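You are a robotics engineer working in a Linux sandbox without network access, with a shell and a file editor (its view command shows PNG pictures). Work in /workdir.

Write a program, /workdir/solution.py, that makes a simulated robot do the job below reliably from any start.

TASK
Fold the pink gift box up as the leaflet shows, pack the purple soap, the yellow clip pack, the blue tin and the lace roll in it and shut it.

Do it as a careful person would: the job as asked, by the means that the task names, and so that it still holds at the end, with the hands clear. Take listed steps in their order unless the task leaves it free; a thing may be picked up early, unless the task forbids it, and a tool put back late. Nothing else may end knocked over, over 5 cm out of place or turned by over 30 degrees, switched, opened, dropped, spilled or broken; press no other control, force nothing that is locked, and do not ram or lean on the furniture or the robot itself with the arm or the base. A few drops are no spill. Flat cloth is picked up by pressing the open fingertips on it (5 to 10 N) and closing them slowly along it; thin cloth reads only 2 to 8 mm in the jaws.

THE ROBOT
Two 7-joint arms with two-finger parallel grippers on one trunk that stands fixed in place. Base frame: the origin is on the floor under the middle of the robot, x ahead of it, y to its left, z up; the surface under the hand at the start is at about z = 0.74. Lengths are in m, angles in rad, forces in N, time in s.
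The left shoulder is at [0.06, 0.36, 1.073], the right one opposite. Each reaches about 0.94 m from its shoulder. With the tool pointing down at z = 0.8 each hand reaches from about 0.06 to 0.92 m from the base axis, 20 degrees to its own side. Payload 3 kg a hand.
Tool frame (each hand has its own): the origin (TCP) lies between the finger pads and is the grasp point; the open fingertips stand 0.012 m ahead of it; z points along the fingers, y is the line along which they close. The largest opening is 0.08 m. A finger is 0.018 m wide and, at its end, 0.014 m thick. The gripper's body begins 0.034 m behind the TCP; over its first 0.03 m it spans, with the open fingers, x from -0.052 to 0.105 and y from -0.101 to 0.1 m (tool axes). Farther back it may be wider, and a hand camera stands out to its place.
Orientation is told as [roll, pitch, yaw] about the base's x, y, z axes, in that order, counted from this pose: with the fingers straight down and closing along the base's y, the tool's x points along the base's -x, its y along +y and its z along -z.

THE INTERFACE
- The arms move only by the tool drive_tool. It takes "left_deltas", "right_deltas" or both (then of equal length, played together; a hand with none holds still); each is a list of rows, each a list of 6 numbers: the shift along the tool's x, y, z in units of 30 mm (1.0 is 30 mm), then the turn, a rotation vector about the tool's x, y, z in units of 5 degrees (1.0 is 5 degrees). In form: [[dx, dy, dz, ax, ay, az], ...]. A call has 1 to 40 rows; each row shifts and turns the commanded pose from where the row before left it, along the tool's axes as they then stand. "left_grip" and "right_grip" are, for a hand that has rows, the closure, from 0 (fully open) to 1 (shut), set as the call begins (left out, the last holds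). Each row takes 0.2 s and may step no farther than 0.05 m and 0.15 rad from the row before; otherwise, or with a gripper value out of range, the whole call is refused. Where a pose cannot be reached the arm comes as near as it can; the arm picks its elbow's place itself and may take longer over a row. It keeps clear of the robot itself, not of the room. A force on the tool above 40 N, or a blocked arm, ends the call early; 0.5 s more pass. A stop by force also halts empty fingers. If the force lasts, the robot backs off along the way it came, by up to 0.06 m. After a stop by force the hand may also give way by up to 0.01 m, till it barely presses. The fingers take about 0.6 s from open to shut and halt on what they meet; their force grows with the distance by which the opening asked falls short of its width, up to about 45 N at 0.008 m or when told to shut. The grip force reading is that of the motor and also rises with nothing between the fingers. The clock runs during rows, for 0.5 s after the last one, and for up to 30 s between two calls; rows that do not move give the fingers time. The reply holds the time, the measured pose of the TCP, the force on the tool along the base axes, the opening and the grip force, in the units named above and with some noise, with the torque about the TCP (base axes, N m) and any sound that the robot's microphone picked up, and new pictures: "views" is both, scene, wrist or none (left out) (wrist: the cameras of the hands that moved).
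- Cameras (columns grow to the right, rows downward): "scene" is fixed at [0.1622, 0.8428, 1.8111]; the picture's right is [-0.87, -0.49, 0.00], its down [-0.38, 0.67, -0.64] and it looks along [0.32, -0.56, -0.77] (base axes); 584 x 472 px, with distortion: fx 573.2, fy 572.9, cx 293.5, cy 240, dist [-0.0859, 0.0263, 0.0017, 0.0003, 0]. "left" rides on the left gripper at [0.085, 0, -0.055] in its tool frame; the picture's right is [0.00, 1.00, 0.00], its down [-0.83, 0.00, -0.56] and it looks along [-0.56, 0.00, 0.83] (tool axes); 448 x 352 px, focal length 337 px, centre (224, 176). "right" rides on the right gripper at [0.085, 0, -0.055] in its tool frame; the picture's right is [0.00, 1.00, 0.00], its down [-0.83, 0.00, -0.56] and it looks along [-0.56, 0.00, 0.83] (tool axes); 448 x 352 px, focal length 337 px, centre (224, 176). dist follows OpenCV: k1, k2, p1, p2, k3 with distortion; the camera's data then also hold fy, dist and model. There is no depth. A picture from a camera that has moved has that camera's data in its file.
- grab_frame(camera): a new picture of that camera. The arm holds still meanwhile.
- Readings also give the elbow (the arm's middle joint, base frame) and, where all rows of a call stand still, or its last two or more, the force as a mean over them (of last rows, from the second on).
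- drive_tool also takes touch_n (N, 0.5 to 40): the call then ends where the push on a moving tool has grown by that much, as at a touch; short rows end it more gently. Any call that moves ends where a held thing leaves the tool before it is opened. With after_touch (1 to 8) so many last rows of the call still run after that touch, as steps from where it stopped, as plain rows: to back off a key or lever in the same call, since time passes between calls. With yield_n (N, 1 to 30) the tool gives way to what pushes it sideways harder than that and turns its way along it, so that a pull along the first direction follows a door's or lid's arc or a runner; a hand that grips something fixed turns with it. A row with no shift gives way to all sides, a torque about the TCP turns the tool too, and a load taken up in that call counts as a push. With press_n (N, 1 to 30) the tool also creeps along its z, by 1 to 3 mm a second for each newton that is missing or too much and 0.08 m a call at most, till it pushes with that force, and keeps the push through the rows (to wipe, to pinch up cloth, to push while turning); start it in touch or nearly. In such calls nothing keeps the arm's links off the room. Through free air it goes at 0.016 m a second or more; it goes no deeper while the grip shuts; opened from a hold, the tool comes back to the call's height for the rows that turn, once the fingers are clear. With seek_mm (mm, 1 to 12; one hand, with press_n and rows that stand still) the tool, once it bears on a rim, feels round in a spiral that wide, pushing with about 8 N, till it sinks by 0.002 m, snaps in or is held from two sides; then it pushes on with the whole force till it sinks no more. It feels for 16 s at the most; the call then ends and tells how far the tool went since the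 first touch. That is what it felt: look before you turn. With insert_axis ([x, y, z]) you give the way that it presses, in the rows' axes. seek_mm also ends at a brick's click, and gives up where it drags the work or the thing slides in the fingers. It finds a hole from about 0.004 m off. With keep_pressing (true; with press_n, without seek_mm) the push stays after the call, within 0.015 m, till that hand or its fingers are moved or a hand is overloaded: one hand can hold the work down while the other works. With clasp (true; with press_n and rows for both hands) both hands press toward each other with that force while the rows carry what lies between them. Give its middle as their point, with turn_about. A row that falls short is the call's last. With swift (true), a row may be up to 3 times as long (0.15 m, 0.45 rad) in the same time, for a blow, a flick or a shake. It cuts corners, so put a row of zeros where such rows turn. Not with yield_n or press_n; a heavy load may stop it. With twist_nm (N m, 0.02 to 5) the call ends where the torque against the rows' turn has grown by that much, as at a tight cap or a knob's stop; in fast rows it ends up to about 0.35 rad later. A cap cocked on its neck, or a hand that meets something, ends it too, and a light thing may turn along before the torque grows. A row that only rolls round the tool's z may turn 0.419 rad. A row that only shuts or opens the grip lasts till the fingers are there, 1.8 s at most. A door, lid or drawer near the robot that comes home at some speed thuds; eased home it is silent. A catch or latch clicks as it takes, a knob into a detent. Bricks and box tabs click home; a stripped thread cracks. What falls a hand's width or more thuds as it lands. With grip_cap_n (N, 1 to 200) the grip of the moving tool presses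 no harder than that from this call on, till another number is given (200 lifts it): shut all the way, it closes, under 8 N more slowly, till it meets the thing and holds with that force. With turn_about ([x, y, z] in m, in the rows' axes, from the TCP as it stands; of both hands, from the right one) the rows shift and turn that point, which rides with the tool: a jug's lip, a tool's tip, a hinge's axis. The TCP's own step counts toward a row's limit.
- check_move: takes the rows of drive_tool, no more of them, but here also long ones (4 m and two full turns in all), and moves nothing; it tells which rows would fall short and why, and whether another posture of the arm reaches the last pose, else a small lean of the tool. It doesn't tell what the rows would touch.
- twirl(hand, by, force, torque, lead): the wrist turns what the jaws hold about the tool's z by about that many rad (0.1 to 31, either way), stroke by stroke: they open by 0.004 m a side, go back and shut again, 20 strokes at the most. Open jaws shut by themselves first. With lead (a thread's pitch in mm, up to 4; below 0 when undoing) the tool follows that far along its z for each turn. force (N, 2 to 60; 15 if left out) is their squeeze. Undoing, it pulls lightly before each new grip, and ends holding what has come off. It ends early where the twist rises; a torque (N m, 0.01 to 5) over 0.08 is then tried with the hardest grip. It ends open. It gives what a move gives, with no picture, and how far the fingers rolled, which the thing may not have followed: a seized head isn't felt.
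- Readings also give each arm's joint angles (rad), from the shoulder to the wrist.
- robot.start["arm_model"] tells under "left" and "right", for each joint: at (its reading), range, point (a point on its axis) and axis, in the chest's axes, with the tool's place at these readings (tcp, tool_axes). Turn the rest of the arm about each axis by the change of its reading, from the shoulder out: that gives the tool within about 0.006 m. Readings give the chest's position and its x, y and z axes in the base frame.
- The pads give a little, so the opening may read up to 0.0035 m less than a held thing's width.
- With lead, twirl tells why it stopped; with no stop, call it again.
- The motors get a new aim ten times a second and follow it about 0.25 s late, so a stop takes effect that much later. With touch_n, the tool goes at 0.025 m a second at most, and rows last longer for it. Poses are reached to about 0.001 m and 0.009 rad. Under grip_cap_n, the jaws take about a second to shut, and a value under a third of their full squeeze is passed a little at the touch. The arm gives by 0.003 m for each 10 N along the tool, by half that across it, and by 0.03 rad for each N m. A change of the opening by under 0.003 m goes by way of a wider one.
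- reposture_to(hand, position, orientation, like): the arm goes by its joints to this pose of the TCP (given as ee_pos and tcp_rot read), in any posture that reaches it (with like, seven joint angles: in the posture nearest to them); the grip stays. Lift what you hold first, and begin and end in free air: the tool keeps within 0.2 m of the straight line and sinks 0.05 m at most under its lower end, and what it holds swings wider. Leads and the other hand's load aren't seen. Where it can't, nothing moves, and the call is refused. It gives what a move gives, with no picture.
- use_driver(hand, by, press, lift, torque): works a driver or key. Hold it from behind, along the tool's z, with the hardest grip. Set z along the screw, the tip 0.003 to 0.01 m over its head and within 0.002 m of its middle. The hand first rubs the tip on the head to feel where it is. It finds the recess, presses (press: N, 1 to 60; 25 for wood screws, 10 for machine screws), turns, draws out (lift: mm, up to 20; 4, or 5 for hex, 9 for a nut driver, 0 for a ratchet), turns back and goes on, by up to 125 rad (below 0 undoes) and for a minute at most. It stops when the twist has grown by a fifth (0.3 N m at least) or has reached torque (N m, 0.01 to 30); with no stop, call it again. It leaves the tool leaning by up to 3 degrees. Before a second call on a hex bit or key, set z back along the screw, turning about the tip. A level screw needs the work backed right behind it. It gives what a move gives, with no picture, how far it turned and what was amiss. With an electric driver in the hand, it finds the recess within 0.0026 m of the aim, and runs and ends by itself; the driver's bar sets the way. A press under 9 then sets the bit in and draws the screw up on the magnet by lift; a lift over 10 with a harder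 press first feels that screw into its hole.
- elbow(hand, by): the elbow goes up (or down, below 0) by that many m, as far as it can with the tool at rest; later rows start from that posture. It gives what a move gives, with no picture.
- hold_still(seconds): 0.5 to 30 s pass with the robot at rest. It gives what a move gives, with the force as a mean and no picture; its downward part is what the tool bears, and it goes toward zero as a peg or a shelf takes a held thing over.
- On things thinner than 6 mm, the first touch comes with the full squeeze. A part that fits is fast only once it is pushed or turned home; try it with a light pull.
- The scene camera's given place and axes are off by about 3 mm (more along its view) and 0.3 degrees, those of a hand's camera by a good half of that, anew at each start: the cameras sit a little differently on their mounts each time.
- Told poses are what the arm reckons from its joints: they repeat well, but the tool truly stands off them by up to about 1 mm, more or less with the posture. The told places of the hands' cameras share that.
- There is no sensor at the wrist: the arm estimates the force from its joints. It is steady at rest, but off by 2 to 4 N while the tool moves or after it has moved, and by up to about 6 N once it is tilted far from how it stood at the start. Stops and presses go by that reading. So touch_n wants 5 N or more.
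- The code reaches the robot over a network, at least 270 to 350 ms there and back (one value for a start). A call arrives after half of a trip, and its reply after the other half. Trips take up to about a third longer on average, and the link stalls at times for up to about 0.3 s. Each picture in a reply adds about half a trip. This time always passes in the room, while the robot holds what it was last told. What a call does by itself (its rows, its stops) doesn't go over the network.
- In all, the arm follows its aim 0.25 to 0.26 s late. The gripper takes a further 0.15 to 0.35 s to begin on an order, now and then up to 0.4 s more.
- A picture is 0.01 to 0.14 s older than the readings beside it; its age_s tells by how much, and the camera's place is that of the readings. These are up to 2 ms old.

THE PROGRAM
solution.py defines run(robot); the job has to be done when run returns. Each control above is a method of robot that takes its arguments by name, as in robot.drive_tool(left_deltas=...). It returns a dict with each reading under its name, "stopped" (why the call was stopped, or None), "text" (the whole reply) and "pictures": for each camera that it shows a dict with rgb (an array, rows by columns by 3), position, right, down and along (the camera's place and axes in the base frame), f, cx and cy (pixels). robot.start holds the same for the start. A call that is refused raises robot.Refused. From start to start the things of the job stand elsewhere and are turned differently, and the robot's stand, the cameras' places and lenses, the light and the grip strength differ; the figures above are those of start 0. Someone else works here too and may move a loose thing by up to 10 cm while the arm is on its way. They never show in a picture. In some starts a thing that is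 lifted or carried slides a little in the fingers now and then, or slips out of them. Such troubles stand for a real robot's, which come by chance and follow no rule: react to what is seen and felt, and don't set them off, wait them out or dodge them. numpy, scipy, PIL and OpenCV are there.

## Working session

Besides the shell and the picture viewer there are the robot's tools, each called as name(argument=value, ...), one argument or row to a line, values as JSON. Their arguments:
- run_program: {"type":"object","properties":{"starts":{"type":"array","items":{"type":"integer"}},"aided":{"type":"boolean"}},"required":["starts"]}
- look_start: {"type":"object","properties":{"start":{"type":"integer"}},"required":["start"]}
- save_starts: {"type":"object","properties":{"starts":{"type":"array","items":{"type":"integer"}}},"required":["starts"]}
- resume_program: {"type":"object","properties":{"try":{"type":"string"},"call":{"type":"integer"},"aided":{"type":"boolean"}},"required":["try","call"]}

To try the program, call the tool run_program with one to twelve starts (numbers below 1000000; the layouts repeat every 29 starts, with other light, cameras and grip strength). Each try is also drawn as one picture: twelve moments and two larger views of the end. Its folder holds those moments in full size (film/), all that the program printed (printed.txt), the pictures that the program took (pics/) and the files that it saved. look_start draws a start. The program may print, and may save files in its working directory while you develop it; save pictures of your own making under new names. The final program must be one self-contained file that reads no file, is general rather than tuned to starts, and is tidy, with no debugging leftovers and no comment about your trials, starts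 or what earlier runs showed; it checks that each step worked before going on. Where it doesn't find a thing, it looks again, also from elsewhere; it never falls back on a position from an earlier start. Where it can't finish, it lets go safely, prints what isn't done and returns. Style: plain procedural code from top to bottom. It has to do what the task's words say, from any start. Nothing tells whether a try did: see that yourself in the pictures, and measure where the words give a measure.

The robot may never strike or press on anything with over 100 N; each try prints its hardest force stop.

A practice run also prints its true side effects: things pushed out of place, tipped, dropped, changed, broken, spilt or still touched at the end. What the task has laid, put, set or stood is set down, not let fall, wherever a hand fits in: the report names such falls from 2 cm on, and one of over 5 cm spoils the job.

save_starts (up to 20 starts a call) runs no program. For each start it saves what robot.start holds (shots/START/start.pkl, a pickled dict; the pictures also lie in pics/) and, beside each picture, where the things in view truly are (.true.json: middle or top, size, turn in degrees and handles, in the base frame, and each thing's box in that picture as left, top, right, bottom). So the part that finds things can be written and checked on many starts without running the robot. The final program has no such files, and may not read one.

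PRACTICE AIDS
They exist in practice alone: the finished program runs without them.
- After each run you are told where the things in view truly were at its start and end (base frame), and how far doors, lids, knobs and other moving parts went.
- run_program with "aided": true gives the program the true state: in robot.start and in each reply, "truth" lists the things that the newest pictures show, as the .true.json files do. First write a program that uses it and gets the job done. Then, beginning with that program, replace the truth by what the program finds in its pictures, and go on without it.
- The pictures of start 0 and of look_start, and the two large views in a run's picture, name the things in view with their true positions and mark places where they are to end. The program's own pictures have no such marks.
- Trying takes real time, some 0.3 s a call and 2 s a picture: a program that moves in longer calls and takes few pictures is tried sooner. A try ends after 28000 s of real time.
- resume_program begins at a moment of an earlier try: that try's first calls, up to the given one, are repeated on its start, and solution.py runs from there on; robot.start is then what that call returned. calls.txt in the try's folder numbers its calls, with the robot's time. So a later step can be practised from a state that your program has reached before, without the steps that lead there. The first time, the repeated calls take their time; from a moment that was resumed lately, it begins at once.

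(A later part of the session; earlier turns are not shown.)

```bash
cd /workdir; ls tmp | head -100
```

```text
bend.py
c1.py
c2.py
e1.py
e2.py
e3.py
endm.py
first.py
fl.py
flapP.pkl
g.out
g.py
g2.py
g3.py
g4.py
g5.py
gap.py
geo.py
gv.py
h.py
hov.py
hov_17.pkl
hov_2.npy
hov_7.npy
hov_t2.pkl
hue.pkl
j.py
last.sh
lay.py
lv.py
m0.png
m1.png
mf.py
mont.py
o1
o2
ortho.py
pa.txt
pb.txt
pk.py
pl1.txt
pl2.txt
plan.py
plan_0.txt
plan_14.txt
plan_21.txt
plan_7.txt
q.py
q_2.npy
q_7.npy
sh.py
sub.py
t1.py
t2.py
t3.py
t5.py
tg.py
th.py
top.py
tt.py
tv.py
tz.py
wt.py
z.png
```

View /workdir/start0/pics/000_scene.png

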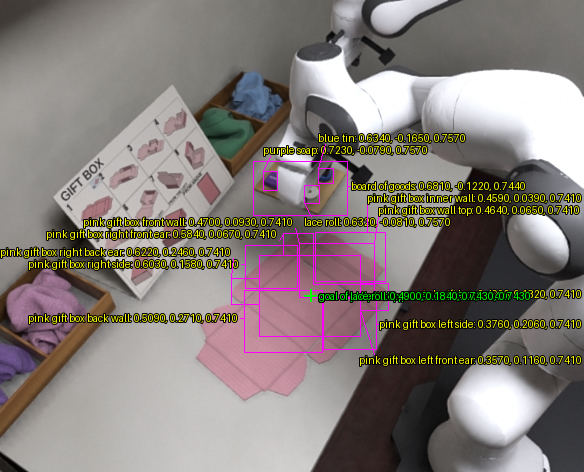

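```bash
cd /workdir && ls runs | head -12; ls runs/001*/ runs/001*/pics runs/002*/ runs/002*/pics runs/003*/pics 2>/dev/null | head -80; find . -iname "*leaf*" | head
```

```text
002_start1
004_start0
005_start0
006_start0
007_start2
008_start2
009_start2
010_start2
011_start2
012_start2
013_start2
014_start2
runs/002_start1/:
pics

runs/002_start1/pics:
000_left.json
000_left.png
000_right.json
000_right.png
000_scene.json
000_scene.png
```

```bash
cd /workdir && wc -l src/*; cat build.sh; cat src/p4.py
```

```text
  116 src/dbg.py
   23 src/gather.py
  301 src/p1.py
  469 src/p2.py
  349 src/p3.py
  295 src/p4.py
  372 src/p5.py
   28 src/p9.py
 1953 total
#!/bin/bash
# build.sh final | build.sh '{"resume": "...", "until": "...", "peek": [...]}'
cd /workdir
if [ "$1" = final ]; then cat src/p[1-9].py > solution.py
else (cat src/p[1-9].py; sed "s|@CFG@|${1:-{\}}|" src/dbg.py) > solution.py; fi
python3 -m pyflakes solution.py 2>/dev/null; python3 -m py_compile solution.py && wc -l solution.py


# ---------------------------------------------------------------- the folds

FRONT_PARTS = ("front wall", "wall top", "inner wall")


def both_ways(fold, *arguments):
    """A two-handed step with either hand as the worker."""
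    return [fold(worker, holder, *arguments) for worker, holder in (HANDS, HANDS[::-1])]


def panel_edge(panels, finger, length, most, seconds):
    """The free edge of flat panels, `length` from their crease, that is to be held at the angle `most`.

    finger(x, z) is the pose whose pushing edge is x from the crease and z over the table.
    """
    inward = (fingertip(finger(0, 0)) - fingertip(finger(length, 0))) / length
    return SimpleNamespace(panels=panels, finger=finger, length=length, inward=inward, most=most, seconds=seconds)


def first_stroke(worker, edge, most, seconds):
    """Feel how high the card lies, then lift its edge by friction, which leaves it standing a little."""
    finger, length = edge.finger, edge.length
    return unless(
        lambda: sum(state.angles[panel] for panel in edge.panels) > 12,
        go({worker: [finger(length - 22, 20), finger(length - 22, CARD + 4)]}, step=20),
        go({worker: finger(length - 22, CARD - FEEL_DEPTH)}, step=1.5, rest=1, feel=True),
        go({worker: [finger(length - 22, 8), finger(length + 4, 8)]}, step=10),
        go({worker: [finger(length + 4, 0.8), finger(length - 6, 0.8)]}, step=1.5, rest=2, force=14 * edge.inward),
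        go({worker: [finger(length * cos(a) - 6, 0.8 + length * sin(a)) for a in range(0, most + 1, 3)]}, hold=seconds))


def edge_lift(worker, edge):
    """Get in under a flat panel's edge and push the panel over."""
    finger, length, most = edge.finger, edge.length, edge.most
    arm = length - 9

    def lean(angle):
        return np.interp(angle, (60, 110), (0, 25))

    def behind(angle):
        off = 1.5 + 18 * max(0, -sin(angle + lean(angle)))
        return finger(arm * cos(angle) + off * sin(angle), 1.5 + arm * sin(angle) - off * cos(angle), lean(angle))

    rising = [finger((length - 1.5) * cos(a), max(2, length * sin(a) - 11), lean(a)) for a in range(15, 91, 5)]
    away = 34 if most < 140 else 12
    return [
        *first_stroke(worker, edge, 33, 2),
        go({worker: [finger(length + 4, length / 2), finger(length + 6, 7), finger(length + 6, 4), finger(length + 5, 2)]},
           step=8),
        go({worker: rising + [behind(a) for a in [*range(95, most, 5), most]]}, hold=edge.seconds),
        go({worker: [behind(a) for a in range(most - 10, 95, -10)]
            + [finger(12, arm + 2, 18), finger(away, arm + 6, 15), finger(away, 75, 15)]})]


def hold_and_lift(worker, holder, press, width, edge):
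    """Crease a flat panel while the other hand, this far open, holds the card down at the pose `press`."""
    return [go({holder: lifted(press, 72), worker: edge.finger(edge.length + 16, 75)},
               openings={holder: width, worker: NEARLY_SHUT}),
            go({holder: lifted(press, 7)}, step=20),
            go({holder: lifted(press, -8)}, step=2, rest=2, force=(0, 0, -27) - 5 * edge.inward),
            *edge_lift(worker, edge),
            go({holder: [press, lifted(press, 72)]})]


def side_edge(s, part, crease, v, *fold):
    def finger(x, z, lean=0):
        return mirrored(tip(crease + x, v, z, 180, -lean, at=(-9, 0)), s)

    return panel_edge([f"{NAME_OF[s]} {part}"], finger, *fold)


def side_ways(s, both_flat):
    """The holder stands in line with the push or, if the other side is flat too, across it at one end."""
    stands = [(tip(-52, v, CARD, 0, -20, at=(9, 0)), NEARLY_SHUT, v) for v in (0, -40, 40)]
    stands += [(tip(-58, e * 35, CARD, 180 + 90 * e, -25, at=(9, 0)), 72, -e * 40) for e in (-1, 1)] * both_flat
    return [way for press, width, v in stands
            for way in both_ways(hold_and_lift, mirrored(press, s), width, side_edge(s, "side", 91.5, v, 49.5, 138, 6))]


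def wing_ways(s):
    """The wings get only a light crease: their spring against the sides is what keeps the lid shut."""
    press = mirrored(tip(-52, 192, CARD, 0, -20, at=(9, 0)), s)
    return both_ways(hold_and_lift, press, NEARLY_SHUT, side_edge(s, "wing", 87.5, 192, 40.7, 100, 1))


def ear_name(s, e):
    return f"{NAME_OF[s]} {'back' if e > 0 else 'front'} ear"


def fold_ear(worker, holder, s, e):
    """Pinch the tip of the back (e = 1) or front (e = -1) ear and swing it in about its crease."""
    arm, first = 47 if e > 0 else 49, np.clip(state.angles[ear_name(s, e)], 0, 100)

    def ear(angle, z=27, out=0):
        pose = tip(91.5 + out - arm * sin(angle), e * (63 + arm * cos(angle)), z, 180 - e * (90 - angle))
        return mirrored(pose, s)

    def wall(z):
        return tip(-s * (91.5 + 0.176 * (z - 1.5)), -e * (40 + 0.2 * (z - 27)), z, 90, -22 * e, -10 * s)

    return [go({holder: wall(90), worker: ear(first, 90, 4)}, openings={holder: 40, worker: 40}),
            go({holder: wall(27), worker: ear(first, 27, 4)}, step=20),
            go({holder: wall(27), worker: ear(first)}, openings={holder: 0, worker: 0}, rest=4),
            go({worker: [ear(a) for a in np.linspace(first, 152, 23)[1:]]}, hold=7),
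            go({worker: [ear(a) for a in np.linspace(152, 90, 10)[1:]]}),
            go({holder: [], worker: []}, openings={holder: 32, worker: 32}, rest=3),
            go({holder: wall(90), worker: ear(90, 90)})]


def ear_ways(s, e):
    return both_ways(fold_ear, s, e)


def curl_front_wall(worker, s):
    """Raise the flat front wall and roll its top and the inner wall over the ears, with open jaws.

    Of two creases this close, the one that gives first takes all the bending. So the finger
    bears near the inner wall's root till the wall top has been creased.
    """
    gap = 54

    def finger(v, z, u=-52):
        return mirrored(tip(u, v, z, 0, 0, -3 if z < 30 else 0, at=(0, gap / 2 + 14)), s)

    def toward(angle):
        return np.array([-cos(angle), sin(angle)])

    def bearing(front, top, inner, out):
        """The point of the inner wall's face that is `out` from its root, with the creases at these angles."""
        root = (-66.7, 1.5) + 49 * toward(front) + 6.5 * toward(front + top)
        return root + out * toward(front + top + inner) - 1.5 * toward(front + top + inner + 90)

    def raising(angle):
        front = (angle - 15) / 1.4
        v, z = bearing(front, (angle - front) / 2, (angle - front) / 2, 47 if angle < 90 else 40)
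        return finger(v + np.interp(angle, (20, 50), (4, 0)), max(2, z - np.interp(angle, (25, 50, 89, 90), (24, 7, 7, 0))))

    edge = panel_edge(FRONT_PARTS, lambda x, z: finger(-122.2 - x, z, 15), 46.8, 130, 5)
    return finger(-185, 90, 15), gap, [
        *first_stroke(worker, edge, 57, 4),
        go({worker: [finger(-160, 48, 15), finger(-180, 35, 15), finger(-180, 7), finger(-178, 2)]}, step=10),
        go({worker: [finger(-172, 2), finger(-168, 2), *map(raising, range(20, 35, 2))]}),
        go({worker: [raising(a) for a in range(35, edge.most + 1, 5)]}, hold=edge.seconds),
        go({worker: [raising(a) for a in range(120, 89, -10)] + [finger(-145, 85), finger(-145, 56)]}, step=12),
        go({worker: [finger(-112, 66), finger(-85, 73), finger(*bearing(86, 14, 14, 18))]}, step=5),
        go({worker: [finger(*bearing(86, top, min(24, 6 + top / 1.8), 18)) for top in range(20, 71, 5)]}),
        go({worker: finger(-43, 45)}, step=1.5, hold=3),
        go({worker: [finger(-34, 52), finger(-18, 52), finger(-18, 38)]}, step=4)]


def scoop_front_wall(worker, s):
    """Stand a front wall up that is curled already: one finger pushes it, the other comes down inside."""
    def jaws(v, z, roll=38):
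        return mirrored(tip(-52, v, z, 0, 0, roll, at=(0, -20)), s)

    return jaws(-130, 90), 40, [
        go({worker: jaws(-130, 33)}, step=12),
        go({worker: [jaws(-97, 33), jaws(-69, 36)] + [jaws(-69, 37, roll) for roll in range(36, -1, -3)]}, step=4)]


def roll_front_wall(worker, holder, s, start):
    """After `start` has brought the jaws astride the wall, pinch it and press the tabs home with the palm."""
    def wall(z, out=0):
        return mirrored(tip(91.5 + out, 30, z, 90, 25), s)

    def astride(z, v=-63.5, lean=0):
        return mirrored(turned_about((0, -66.7, 1.5), (lean, 0, 0)) @ tip(-52, v, z), s)

    def rock(most):
        """If the tabs jam on the base, leaning the wall outward lifts them."""
        return go({worker: [astride(14, lean=a) for a in (*range(most), *[most] * 4, *range(most, -1, -1))]}, rest=2)

    hover, gap, moves = start(worker, s)
    latch = unless(tabs_home,
                   go({worker: astride(14, -60)}, openings={worker: 18}, step=2, rest=2),
                   go({worker: astride(14)}, openings={worker: 0}, step=2, rest=4),
                   *unless(lambda: opening(worker) < 11.5, rock(5), rock(9)),
                   go({worker: []}, grip_cap_n=7, rest=4),
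                   go({worker: astride(3)}, step=1.5, rest=3),
                   go({worker: []}, rest=2, force=(0, 0, -28), hold=2),
                   go({worker: astride(3)}, openings={worker: 12}, rest=8))
    recrease = unless(tabs_home,
                      go({worker: astride(14, -54)}, openings={worker: 30}, step=3, rest=2),
                      go({worker: astride(0, -54)}, step=1.5, rest=2),
                      go({worker: []}, rest=2, force=(0, 0, -32)),
                      go({worker: []}, rest=35))
    flatten_top = unless(lambda: not tabs_home(),
                         go({worker: astride(66, -51)}, openings={worker: NEARLY_SHUT}, rest=3),
                         go({worker: astride(47, -51)}, step=2, rest=2, force=(0, 0, -18), hold=2),
                         go({worker: astride(80, -51)}, step=20))
    return [go({holder: wall(90, 4), worker: hover}, openings={holder: 40, worker: gap}),
            go({holder: wall(30, 4)}, step=20), go({holder: wall(30)}, openings={holder: 0}, rest=4), *moves,
            go({worker: astride(38, -54)}, openings={worker: 30}, step=4, rest=2),
            go({worker: astride(14, -54)}, step=4), *latch, *recrease, *latch,
            go({worker: astride(12), holder: []}, openings={worker: 30, holder: 34}, step=4, rest=2),
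            go({worker: astride(80), holder: wall(90, 2)}, step=20), *flatten_top]


def tabs_home():
    return state.clicks >= 2


def front_wall_ways(start):
    return both_ways(roll_front_wall, 1, start) + both_ways(roll_front_wall, -1, start)


def fold_flap(worker, holder, s):
    def finger(x, z, lean=0):
        return tip(s * 50, 238.4 + x, z, 270, -lean, at=(-9, 0))

    press = tip(0, 144, CARD, 90, -26.5, at=(9, 0))
    return hold_and_lift(worker, holder, press, 60, panel_edge(["flap"], finger, 41.6, 157, 8))


def flap_ways():
    return [fold_flap("left", "right", -1), fold_flap("right", "left", 1)]


def lid_swing(back, lid):
    """What takes the flat lid to where it is with the back wall and the lid at these angles."""
    return turned_about((0, 66.6, 1.5), (back, 0, 0)) @ turned_about((0, 115.5, 1.5), (lid, 0, 0))


def raise_back_wall(worker, holder, s):
    """Pinch a wing and swing the lid, and the back wall with it, upright."""
    def wall(z):
        return mirrored(tip(-91.5, -30 - 0.7 * (z - 28), z, 90, -35), s)

    def wing(angle, z=22, out=0):
        pose = tip(87.5 + out, 187 + 0.53 * (z - 22), z, 270, -28)
        return mirrored(lid_swing(angle, state.angles["lid"]) @ pose, s)

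    first = state.angles["back wall"]
    return [go({holder: wall(80), worker: wing(first, 80, 12)}, openings={holder: 40, worker: 60}),
            go({holder: wall(28), worker: wing(first, 22, 12)}, step=20),
            go({holder: wall(28), worker: wing(first)}, openings={holder: 0, worker: 0}, rest=4),
            go({worker: [wing(a) for a in np.linspace(first, 90, 31)[1:]]}, hold=7),
            go({worker: [wing(a) for a in range(87, 47, -3)]}),
            go({worker: wing(48, 22, 12), holder: []}, openings={worker: 60, holder: 34}, rest=3),
            go({worker: wing(48, 80, 12), holder: wall(80)})]


def back_wall_ways():
    return [raise_back_wall("right", "left", 1), raise_back_wall("left", "right", -1)]


def crease(panel, ways, later, expected, good):
    """Fold a panel by one of ways() till it is seen to rest within `good`; `later` are the next steps' ways."""
    state.creased.append(panel)
    for _ in range(TRIES):
        if attempt(panel, [ways()] + later):
            state.angles[panel] = expected
        look([{panel: angle} for angle in range(0, 121, 8)])
        if good[0] <= state.angles[panel] <= good[1]:
            return
    raise Unfinished(f"the {panel} could not be folded")


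def lock_front_wall():
    """Roll the front wall till its tabs click into their slots and it is seen to stay."""
    locked = dict(zip(FRONT_PARTS, (90, 82, 99)))
    shapes = [(a, b, c) for a in (0, 25, 45, 65, 90) for b in (0, 25, 50, 80) for c in (0, 25, 50, 75, 100)]
    state.creased += FRONT_PARTS
    for _ in range(TRIES):
        if state.angles["front wall"] <= 70:
            state.clicks = 0
        curled = sum(state.angles[part] for part in FRONT_PARTS) > 125
        if attempt("front wall", [front_wall_ways(scoop_front_wall if curled else curl_front_wall)]):
            state.angles.update(locked)
        look([dict(zip(FRONT_PARTS, shape)) for shape in shapes])
        if tabs_home() and state.angles["front wall"] > 70:
            state.angles.update(locked)
            state.creased = [panel for panel in state.creased if "front" not in panel and panel not in locked]
            return
    raise Unfinished("the front wall did not lock")


def fold_box():
    """Sides, ears, front wall and back wall; the wings and the flap are creased while the lid still lies flat."""
    first = min(NAME_OF, key=lambda s: troubles_at(state.place[None], side_ways(s, True)).min())
    ears = [(s, e) for s in NAME_OF for e in (-1, 1)]
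    later = [ear_ways(s, e) for s, e in ears] + [front_wall_ways(curl_front_wall)]
    for s in (first, -first):
        crease(NAME_OF[s] + " side", partial(side_ways, s, s == first), later, 81, (70, 100))
    for s, e in ears:
        crease(ear_name(s, e), partial(ear_ways, s, e), later, 88, (78, 105))
    lock_front_wall()
    later = [wing_ways(s) for s in NAME_OF] + [flap_ways(), back_wall_ways()]
    for s in NAME_OF:
        crease(NAME_OF[s] + " wing", partial(wing_ways, s), later, 50, (38, 75))
    crease("flap", flap_ways, later[-1:], 92, (86, 120))
    state.creased.append("lid")
    crease("back wall", back_wall_ways, [packing_ways(), shutting_ways()], 41, (26, 70))
```

```bash
cd /workdir && cat src/p1.py
```

```text
"""Fold the pink gift box, pack the four goods in it and shut it.

Lengths are in mm and angles in degrees. Poses are 4 x 4 matrices. The box frame has its origin
on the table under the middle of the base, u along the front wall, v toward the lid and z up.
Card springs back, so each crease is set by folding it too far and holding it there.
"""
import re
from functools import partial
from types import SimpleNamespace

import cv2
import numpy as np
from scipy.optimize import least_squares
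from scipy.spatial.transform import Rotation

HANDS = ("left", "right")
SIDE_OF = {"left": 1, "right": -1}
TABLE_Z = 740.0
TABLE_DEPTH = 505.0     # from the table's front edge to the leaflet and the trays
SAFE_Z = 190.0          # fingertips this high over the table pass over everything
NEARLY_SHUT = 4.0
GIVE = 0.33             # of a blocked tool, in mm for each newton
TRIES = 5

state = SimpleNamespace()


class Trouble(Exception):
    """A move or a look did not go as it should; the step may be tried again."""


class Unfinished(Exception):
    """A step has failed for good."""


# ---------------------------------------------------------------- geometry

def sin(angle):
    return np.sin(np.radians(angle))


def cos(angle):
    return np.cos(np.radians(angle))


def wrap(angle):
    return (angle + 180) % 360 - 180


def frame(position=(0, 0, 0), turn=(0, 0, 0)):
    """A pose from a position and a rotation vector."""
    pose = np.eye(4)
    pose[:3, :3] = cv2.Rodrigues(np.radians(np.array(turn, float)))[0]
    pose[:3, 3] = position
    return pose


def on_table(place):
    """The frame of a thing that lies at (x, y, yaw); also for an array of such places."""
    x, y, yaw = np.moveaxis(np.asarray(place, float), -1, 0)
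    c, s, zero = cos(yaw), sin(yaw), 0 * yaw
    rows = [[c, -s, zero, x], [s, c, zero, y], [zero, zero, zero + 1, zero + TABLE_Z], [zero, zero, zero, zero + 1]]
    return np.moveaxis(np.array(rows), (0, 1), (-2, -1))


def turned_about(point, turn):
    return frame(point, turn) @ frame(-np.array(point, float))


def apply(pose, points):
    return np.asarray(points, float) @ pose[:3, :3].T + pose[:3, 3]


def turn_of(pose):
    return Rotation.from_matrix(pose[:3, :3]).as_rotvec(degrees=True)


def tip(u, v, z, yaw=0, pitch=0, roll=0, at=(0, 0)):
    """The tool pose that puts the point `at` of the fingertips' plane at (u, v, z)."""
    pose = frame((u, v, z))
    lean = Rotation.from_euler("xyz", [roll, pitch, yaw], degrees=True)
    pose[:3, :3] = lean.as_matrix() @ np.diag([-1.0, 1.0, -1.0])
    return pose @ frame((-at[0], -at[1], -12))


def mirrored(pose, s):
    """The same tool pose on the box's other side, if s is -1."""
    return np.diag([s, 1, 1, 1]) @ pose @ np.diag([1, s, 1, 1])


def lifted(pose, by):
    return frame((0, 0, by)) @ pose


def fingertip(pose):
    return pose[..., :3, 3] + 12 * pose[..., :3, 2]


def heading(hand, pose):
    """The tool's yaw, counted the way round that the wrist can take."""
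    x, z = pose[..., :3, 0], pose[..., :3, 2]
    level = x[..., :2] + z[..., :2] * x[..., 2:] / (1 - z[..., 2:])
    yaw = np.degrees(np.arctan2(-level[..., 1], -level[..., 0]))
    return easy_heading(hand, pose) + wrap(yaw - easy_heading(hand, pose))


def easy_heading(hand, pose):
    """The yaw at which the last joint is in the middle of its range."""
    arm = pose[..., :3, 3] - 210 * pose[..., :3, 2] - shoulder(hand)
    return np.degrees(np.arctan2(arm[..., 1], arm[..., 0])) - 45 * SIDE_OF[hand]


def shoulder(hand):
    return np.array([60.0, 360.0 * SIDE_OF[hand], 1073.0])


# ---------------------------------------------------------------- moving the hands

def tool_pose(hand):
    roll, pitch, yaw = np.degrees(state.reply[hand + "_tcp_rot"])
    pose = tip(0, 0, 0, yaw, pitch, roll)
    pose[:3, 3] = np.array(state.reply[hand + "_ee_pos"]) * 1000
    return pose


def opening(hand):
    return state.reply[hand + "_opening"] * 1000


def rows_needed(hand, start, end, step):
    swing = heading(hand, end) - heading(hand, start)
    lean = turn_of(np.linalg.inv(start) @ frame(turn=(0, 0, -swing)) @ end)
    way = np.linalg.norm(end[:3, 3] - start[:3, 3])
    return int(np.ceil(max(way / step, (abs(swing) + np.linalg.norm(lean)) / 7.8, 1) - 1e-6))


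def poses_between(hand, start, end, count):
    swing = heading(hand, end) - heading(hand, start)
    lean = turn_of(np.linalg.inv(start) @ frame(turn=(0, 0, -swing)) @ end)
    poses = []
    for part in np.linspace(0, 1, count + 1)[1:]:
        pose = frame(turn=(0, 0, swing * part)) @ start @ frame(turn=lean * part)
        pose[:3, 3] = start[:3, 3] + part * (end[:3, 3] - start[:3, 3])
        poses.append(pose)
    return poses


def rows_along(track):
    steps = [np.linalg.inv(a) @ b for a, b in zip(track, track[1:])]
    return [(one[:3, 3] / 30).tolist() + (turn_of(one) / 5).tolist() for one in steps]


def drive(paths, step=40, rest=0, openings=None, pictures=False, **options):
    """Lead hands together through poses of the base frame; a hand with [] only holds still."""
    paths = {hand: way if isinstance(way, list) else [way] for hand, way in paths.items()}
    tracks = {hand: [state.aim[hand]] for hand in paths}
    for index in range(max(len(way) for way in paths.values())):
        ends = {hand: way[index] if index < len(way) else tracks[hand][-1] for hand, way in paths.items()}
        count = max(rows_needed(hand, tracks[hand][-1], ends[hand], step) for hand in paths)
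        for hand in paths:
            tracks[hand] += poses_between(hand, tracks[hand][-1], ends[hand], count)
    ahead = {hand: track[1:] + track[-1:] * rest for hand, track in tracks.items()}
    for hand, width in (openings or {}).items():
        options[hand + "_grip"] = float(np.clip(1 - width / 80, 0, 1))
        state.pinching[hand] = width == 0
        options.setdefault("grip_cap_n", 200)
    while count := max(map(len, ahead.values())):
        rows = {hand + "_deltas": rows_along([state.aim[hand]] + way[:40]) for hand, way in ahead.items()}
        try:
            state.reply = state.robot.drive_tool(views="wrist" if pictures and count <= 40 else "none", **rows, **options)
        except state.robot.Refused as refusal:
            raise Trouble(f"a move was refused: {refusal}")
        state.clicks += sum(line.count("click") for line in state.reply["text"].splitlines() if "heard" in line)
        trouble, played = state.reply["stopped"], 40
        for hand, way in ahead.items():
            short = f"{hand} hand out of reach" in state.reply["text"]
            state.aim[hand] = tool_pose(hand) if short else way[:40][-1]
            miss = np.linalg.inv(way[:40][-1]) @ tool_pose(hand)
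            if np.linalg.norm(miss[:3, 3]) > (14 if short else 24) or np.linalg.norm(turn_of(miss)) > 6:
                trouble = trouble or f"the {hand} arm fell short"
        if trouble:
            state.aim = {hand: tool_pose(hand) for hand in HANDS}
            loose = re.search(r"row (\d+) \((left|right) hand\): the held thing left", trouble)
            if not loose or (state.pinching[loose[2]] and loose[2] not in (openings or {})):
                raise Trouble(trouble)
            played = max(1, int(loose[1]) - 1)      # card has slid out of jaws that only guided it
        ahead = {hand: way[played:] for hand, way in ahead.items()}


def wound_up(hand):
    joints = state.reply[hand + "_joint angles"]
    return abs(joints[2]) > 1.3 or abs(joints[4]) > 1.9


def reposture(hand, pose):
    """Go to a pose in free air by the joints; an arm that has wound itself up unwinds on the way."""
    turn = Rotation.from_matrix(pose[:3, :3] @ np.diag([-1.0, 1.0, -1.0])).as_euler("xyz")
    like, s = state.reply[hand + "_joint angles"], SIDE_OF[hand]
    if wound_up(hand):
        bearing = np.radians(easy_heading(hand, pose) + 45 * s)
        like = [-s * bearing, like[1] * np.cos(like[2]), 0, like[3], 0, 0.9, s * (np.radians(heading(hand, pose)) - bearing)]
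    try:
        state.reply = state.robot.reposture_to(hand=hand, position=(pose[:3, 3] / 1000).tolist(),
                                               orientation=turn.tolist(), like=list(map(float, like)))
        state.aim[hand] = tool_pose(hand) if state.reply["stopped"] else pose
    except state.robot.Refused:
        state.aim[hand] = tool_pose(hand)


def zero_drift():
    """Rows are relative, so from time to time tell each arm outright where it is meant to be."""
    for hand in HANDS:
        reposture(hand, raised(state.aim[hand]) if wound_up(hand) else state.aim[hand])


def box_frame():
    return on_table(state.place)


def move(paths, **options):
    """Like drive, with poses of the box frame."""
    box = box_frame()
    drive({hand: [box @ pose for pose in way] if isinstance(way, list) else box @ way
           for hand, way in paths.items()}, **options)


def set_openings(openings, rest=3, **options):
    drive({hand: [] for hand in openings}, rest=rest, openings=openings, **options)


def wait(seconds):
    state.reply = state.robot.hold_still(seconds=seconds)


def bear(hand, force):
    """Correct a blocked tool's aim till it pushes with this force (N, box frame); the result is the shift."""
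    before, turn = state.aim[hand], box_frame()[:3, :3]
    for _ in range(4):
        lack = turn @ force + state.reply[hand + "_wrist_force"]
        if np.linalg.norm(lack) < 3:
            break
        drive({hand: frame(GIVE * lack) @ state.aim[hand]}, step=2, rest=2)
    return (state.aim[hand] - before)[:3, 3] @ turn


def let_go():
    """Open what pinches and draw both hands back out of the work; if that is blocked, also apart."""
    for number, apart in enumerate((0, 30, 30, 0, 50, 50)):
        try:
            if any(state.pinching.values()):
                set_openings({hand: opening(hand) + 24 for hand in HANDS if state.pinching[hand]})
            low = [hand for hand in HANDS if fingertip(state.aim[hand])[2] < TABLE_Z + SAFE_Z - 5]
            if low:
                if apart:
                    drive({hand: frame((0, SIDE_OF[hand] * apart, 10)) @ state.aim[hand] for hand in HANDS}, step=10)
                backed = {hand: state.aim[hand] @ frame((0, 0, -45)) for hand in low}
                drive({hand: [pose, raised(pose)] for hand, pose in backed.items()}, step=15)
            return
        except Trouble:
            for hand in HANDS:
                if number >= 2 and wound_up(hand):
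                    reposture(hand, raised(state.aim[hand]))


def raised(pose):
    return lifted(pose, max(0, TABLE_Z + SAFE_Z - fingertip(pose)[2]))


def spread(poses):
    """Both hands' poses, drawn apart along y till each can turn freely."""
    def outmost(hand):
        wrist = poses[hand][:3, 3] - 150 * poses[hand][:3, 2]
        return min(SIDE_OF[hand] * poses[hand][1, 3], SIDE_OF[hand] * wrist[1])
    lack = max(0, 290 - outmost("left") - outmost("right"))
    return {hand: frame((0, SIDE_OF[hand] * lack / 2, 0)) @ poses[hand] for hand in HANDS}


def stages_to(targets):
    """Both hands' poses on the way up, apart, across and down to these targets."""
    here = {hand: raised(state.aim[hand]) for hand in HANDS}
    there = {hand: raised(targets[hand]) for hand in HANDS}
    return [here, spread(here), spread(there), there, targets]


def travel(targets, **options):
    stages = stages_to(targets)
    drive({hand: [stage[hand] for stage in stages] for hand in HANDS}, step=45, **options)


def can_follow(stages):
    """Ask the robot whether its arms could go through these pairs of poses."""
    tracks = {hand: [state.aim[hand]] for hand in HANDS}
    for stage in stages:
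        count = max(1 + int(abs(heading(hand, stage[hand]) - heading(hand, tracks[hand][-1])) / 100) for hand in HANDS)
        for hand in HANDS:
            tracks[hand] += poses_between(hand, tracks[hand][-1], stage[hand], count)
    try:
        reply = state.robot.check_move(**{hand + "_deltas": rows_along(tracks[hand][:41]) for hand in HANDS})
    except state.robot.Refused:
        return True
    return "short" not in reply["text"]
```

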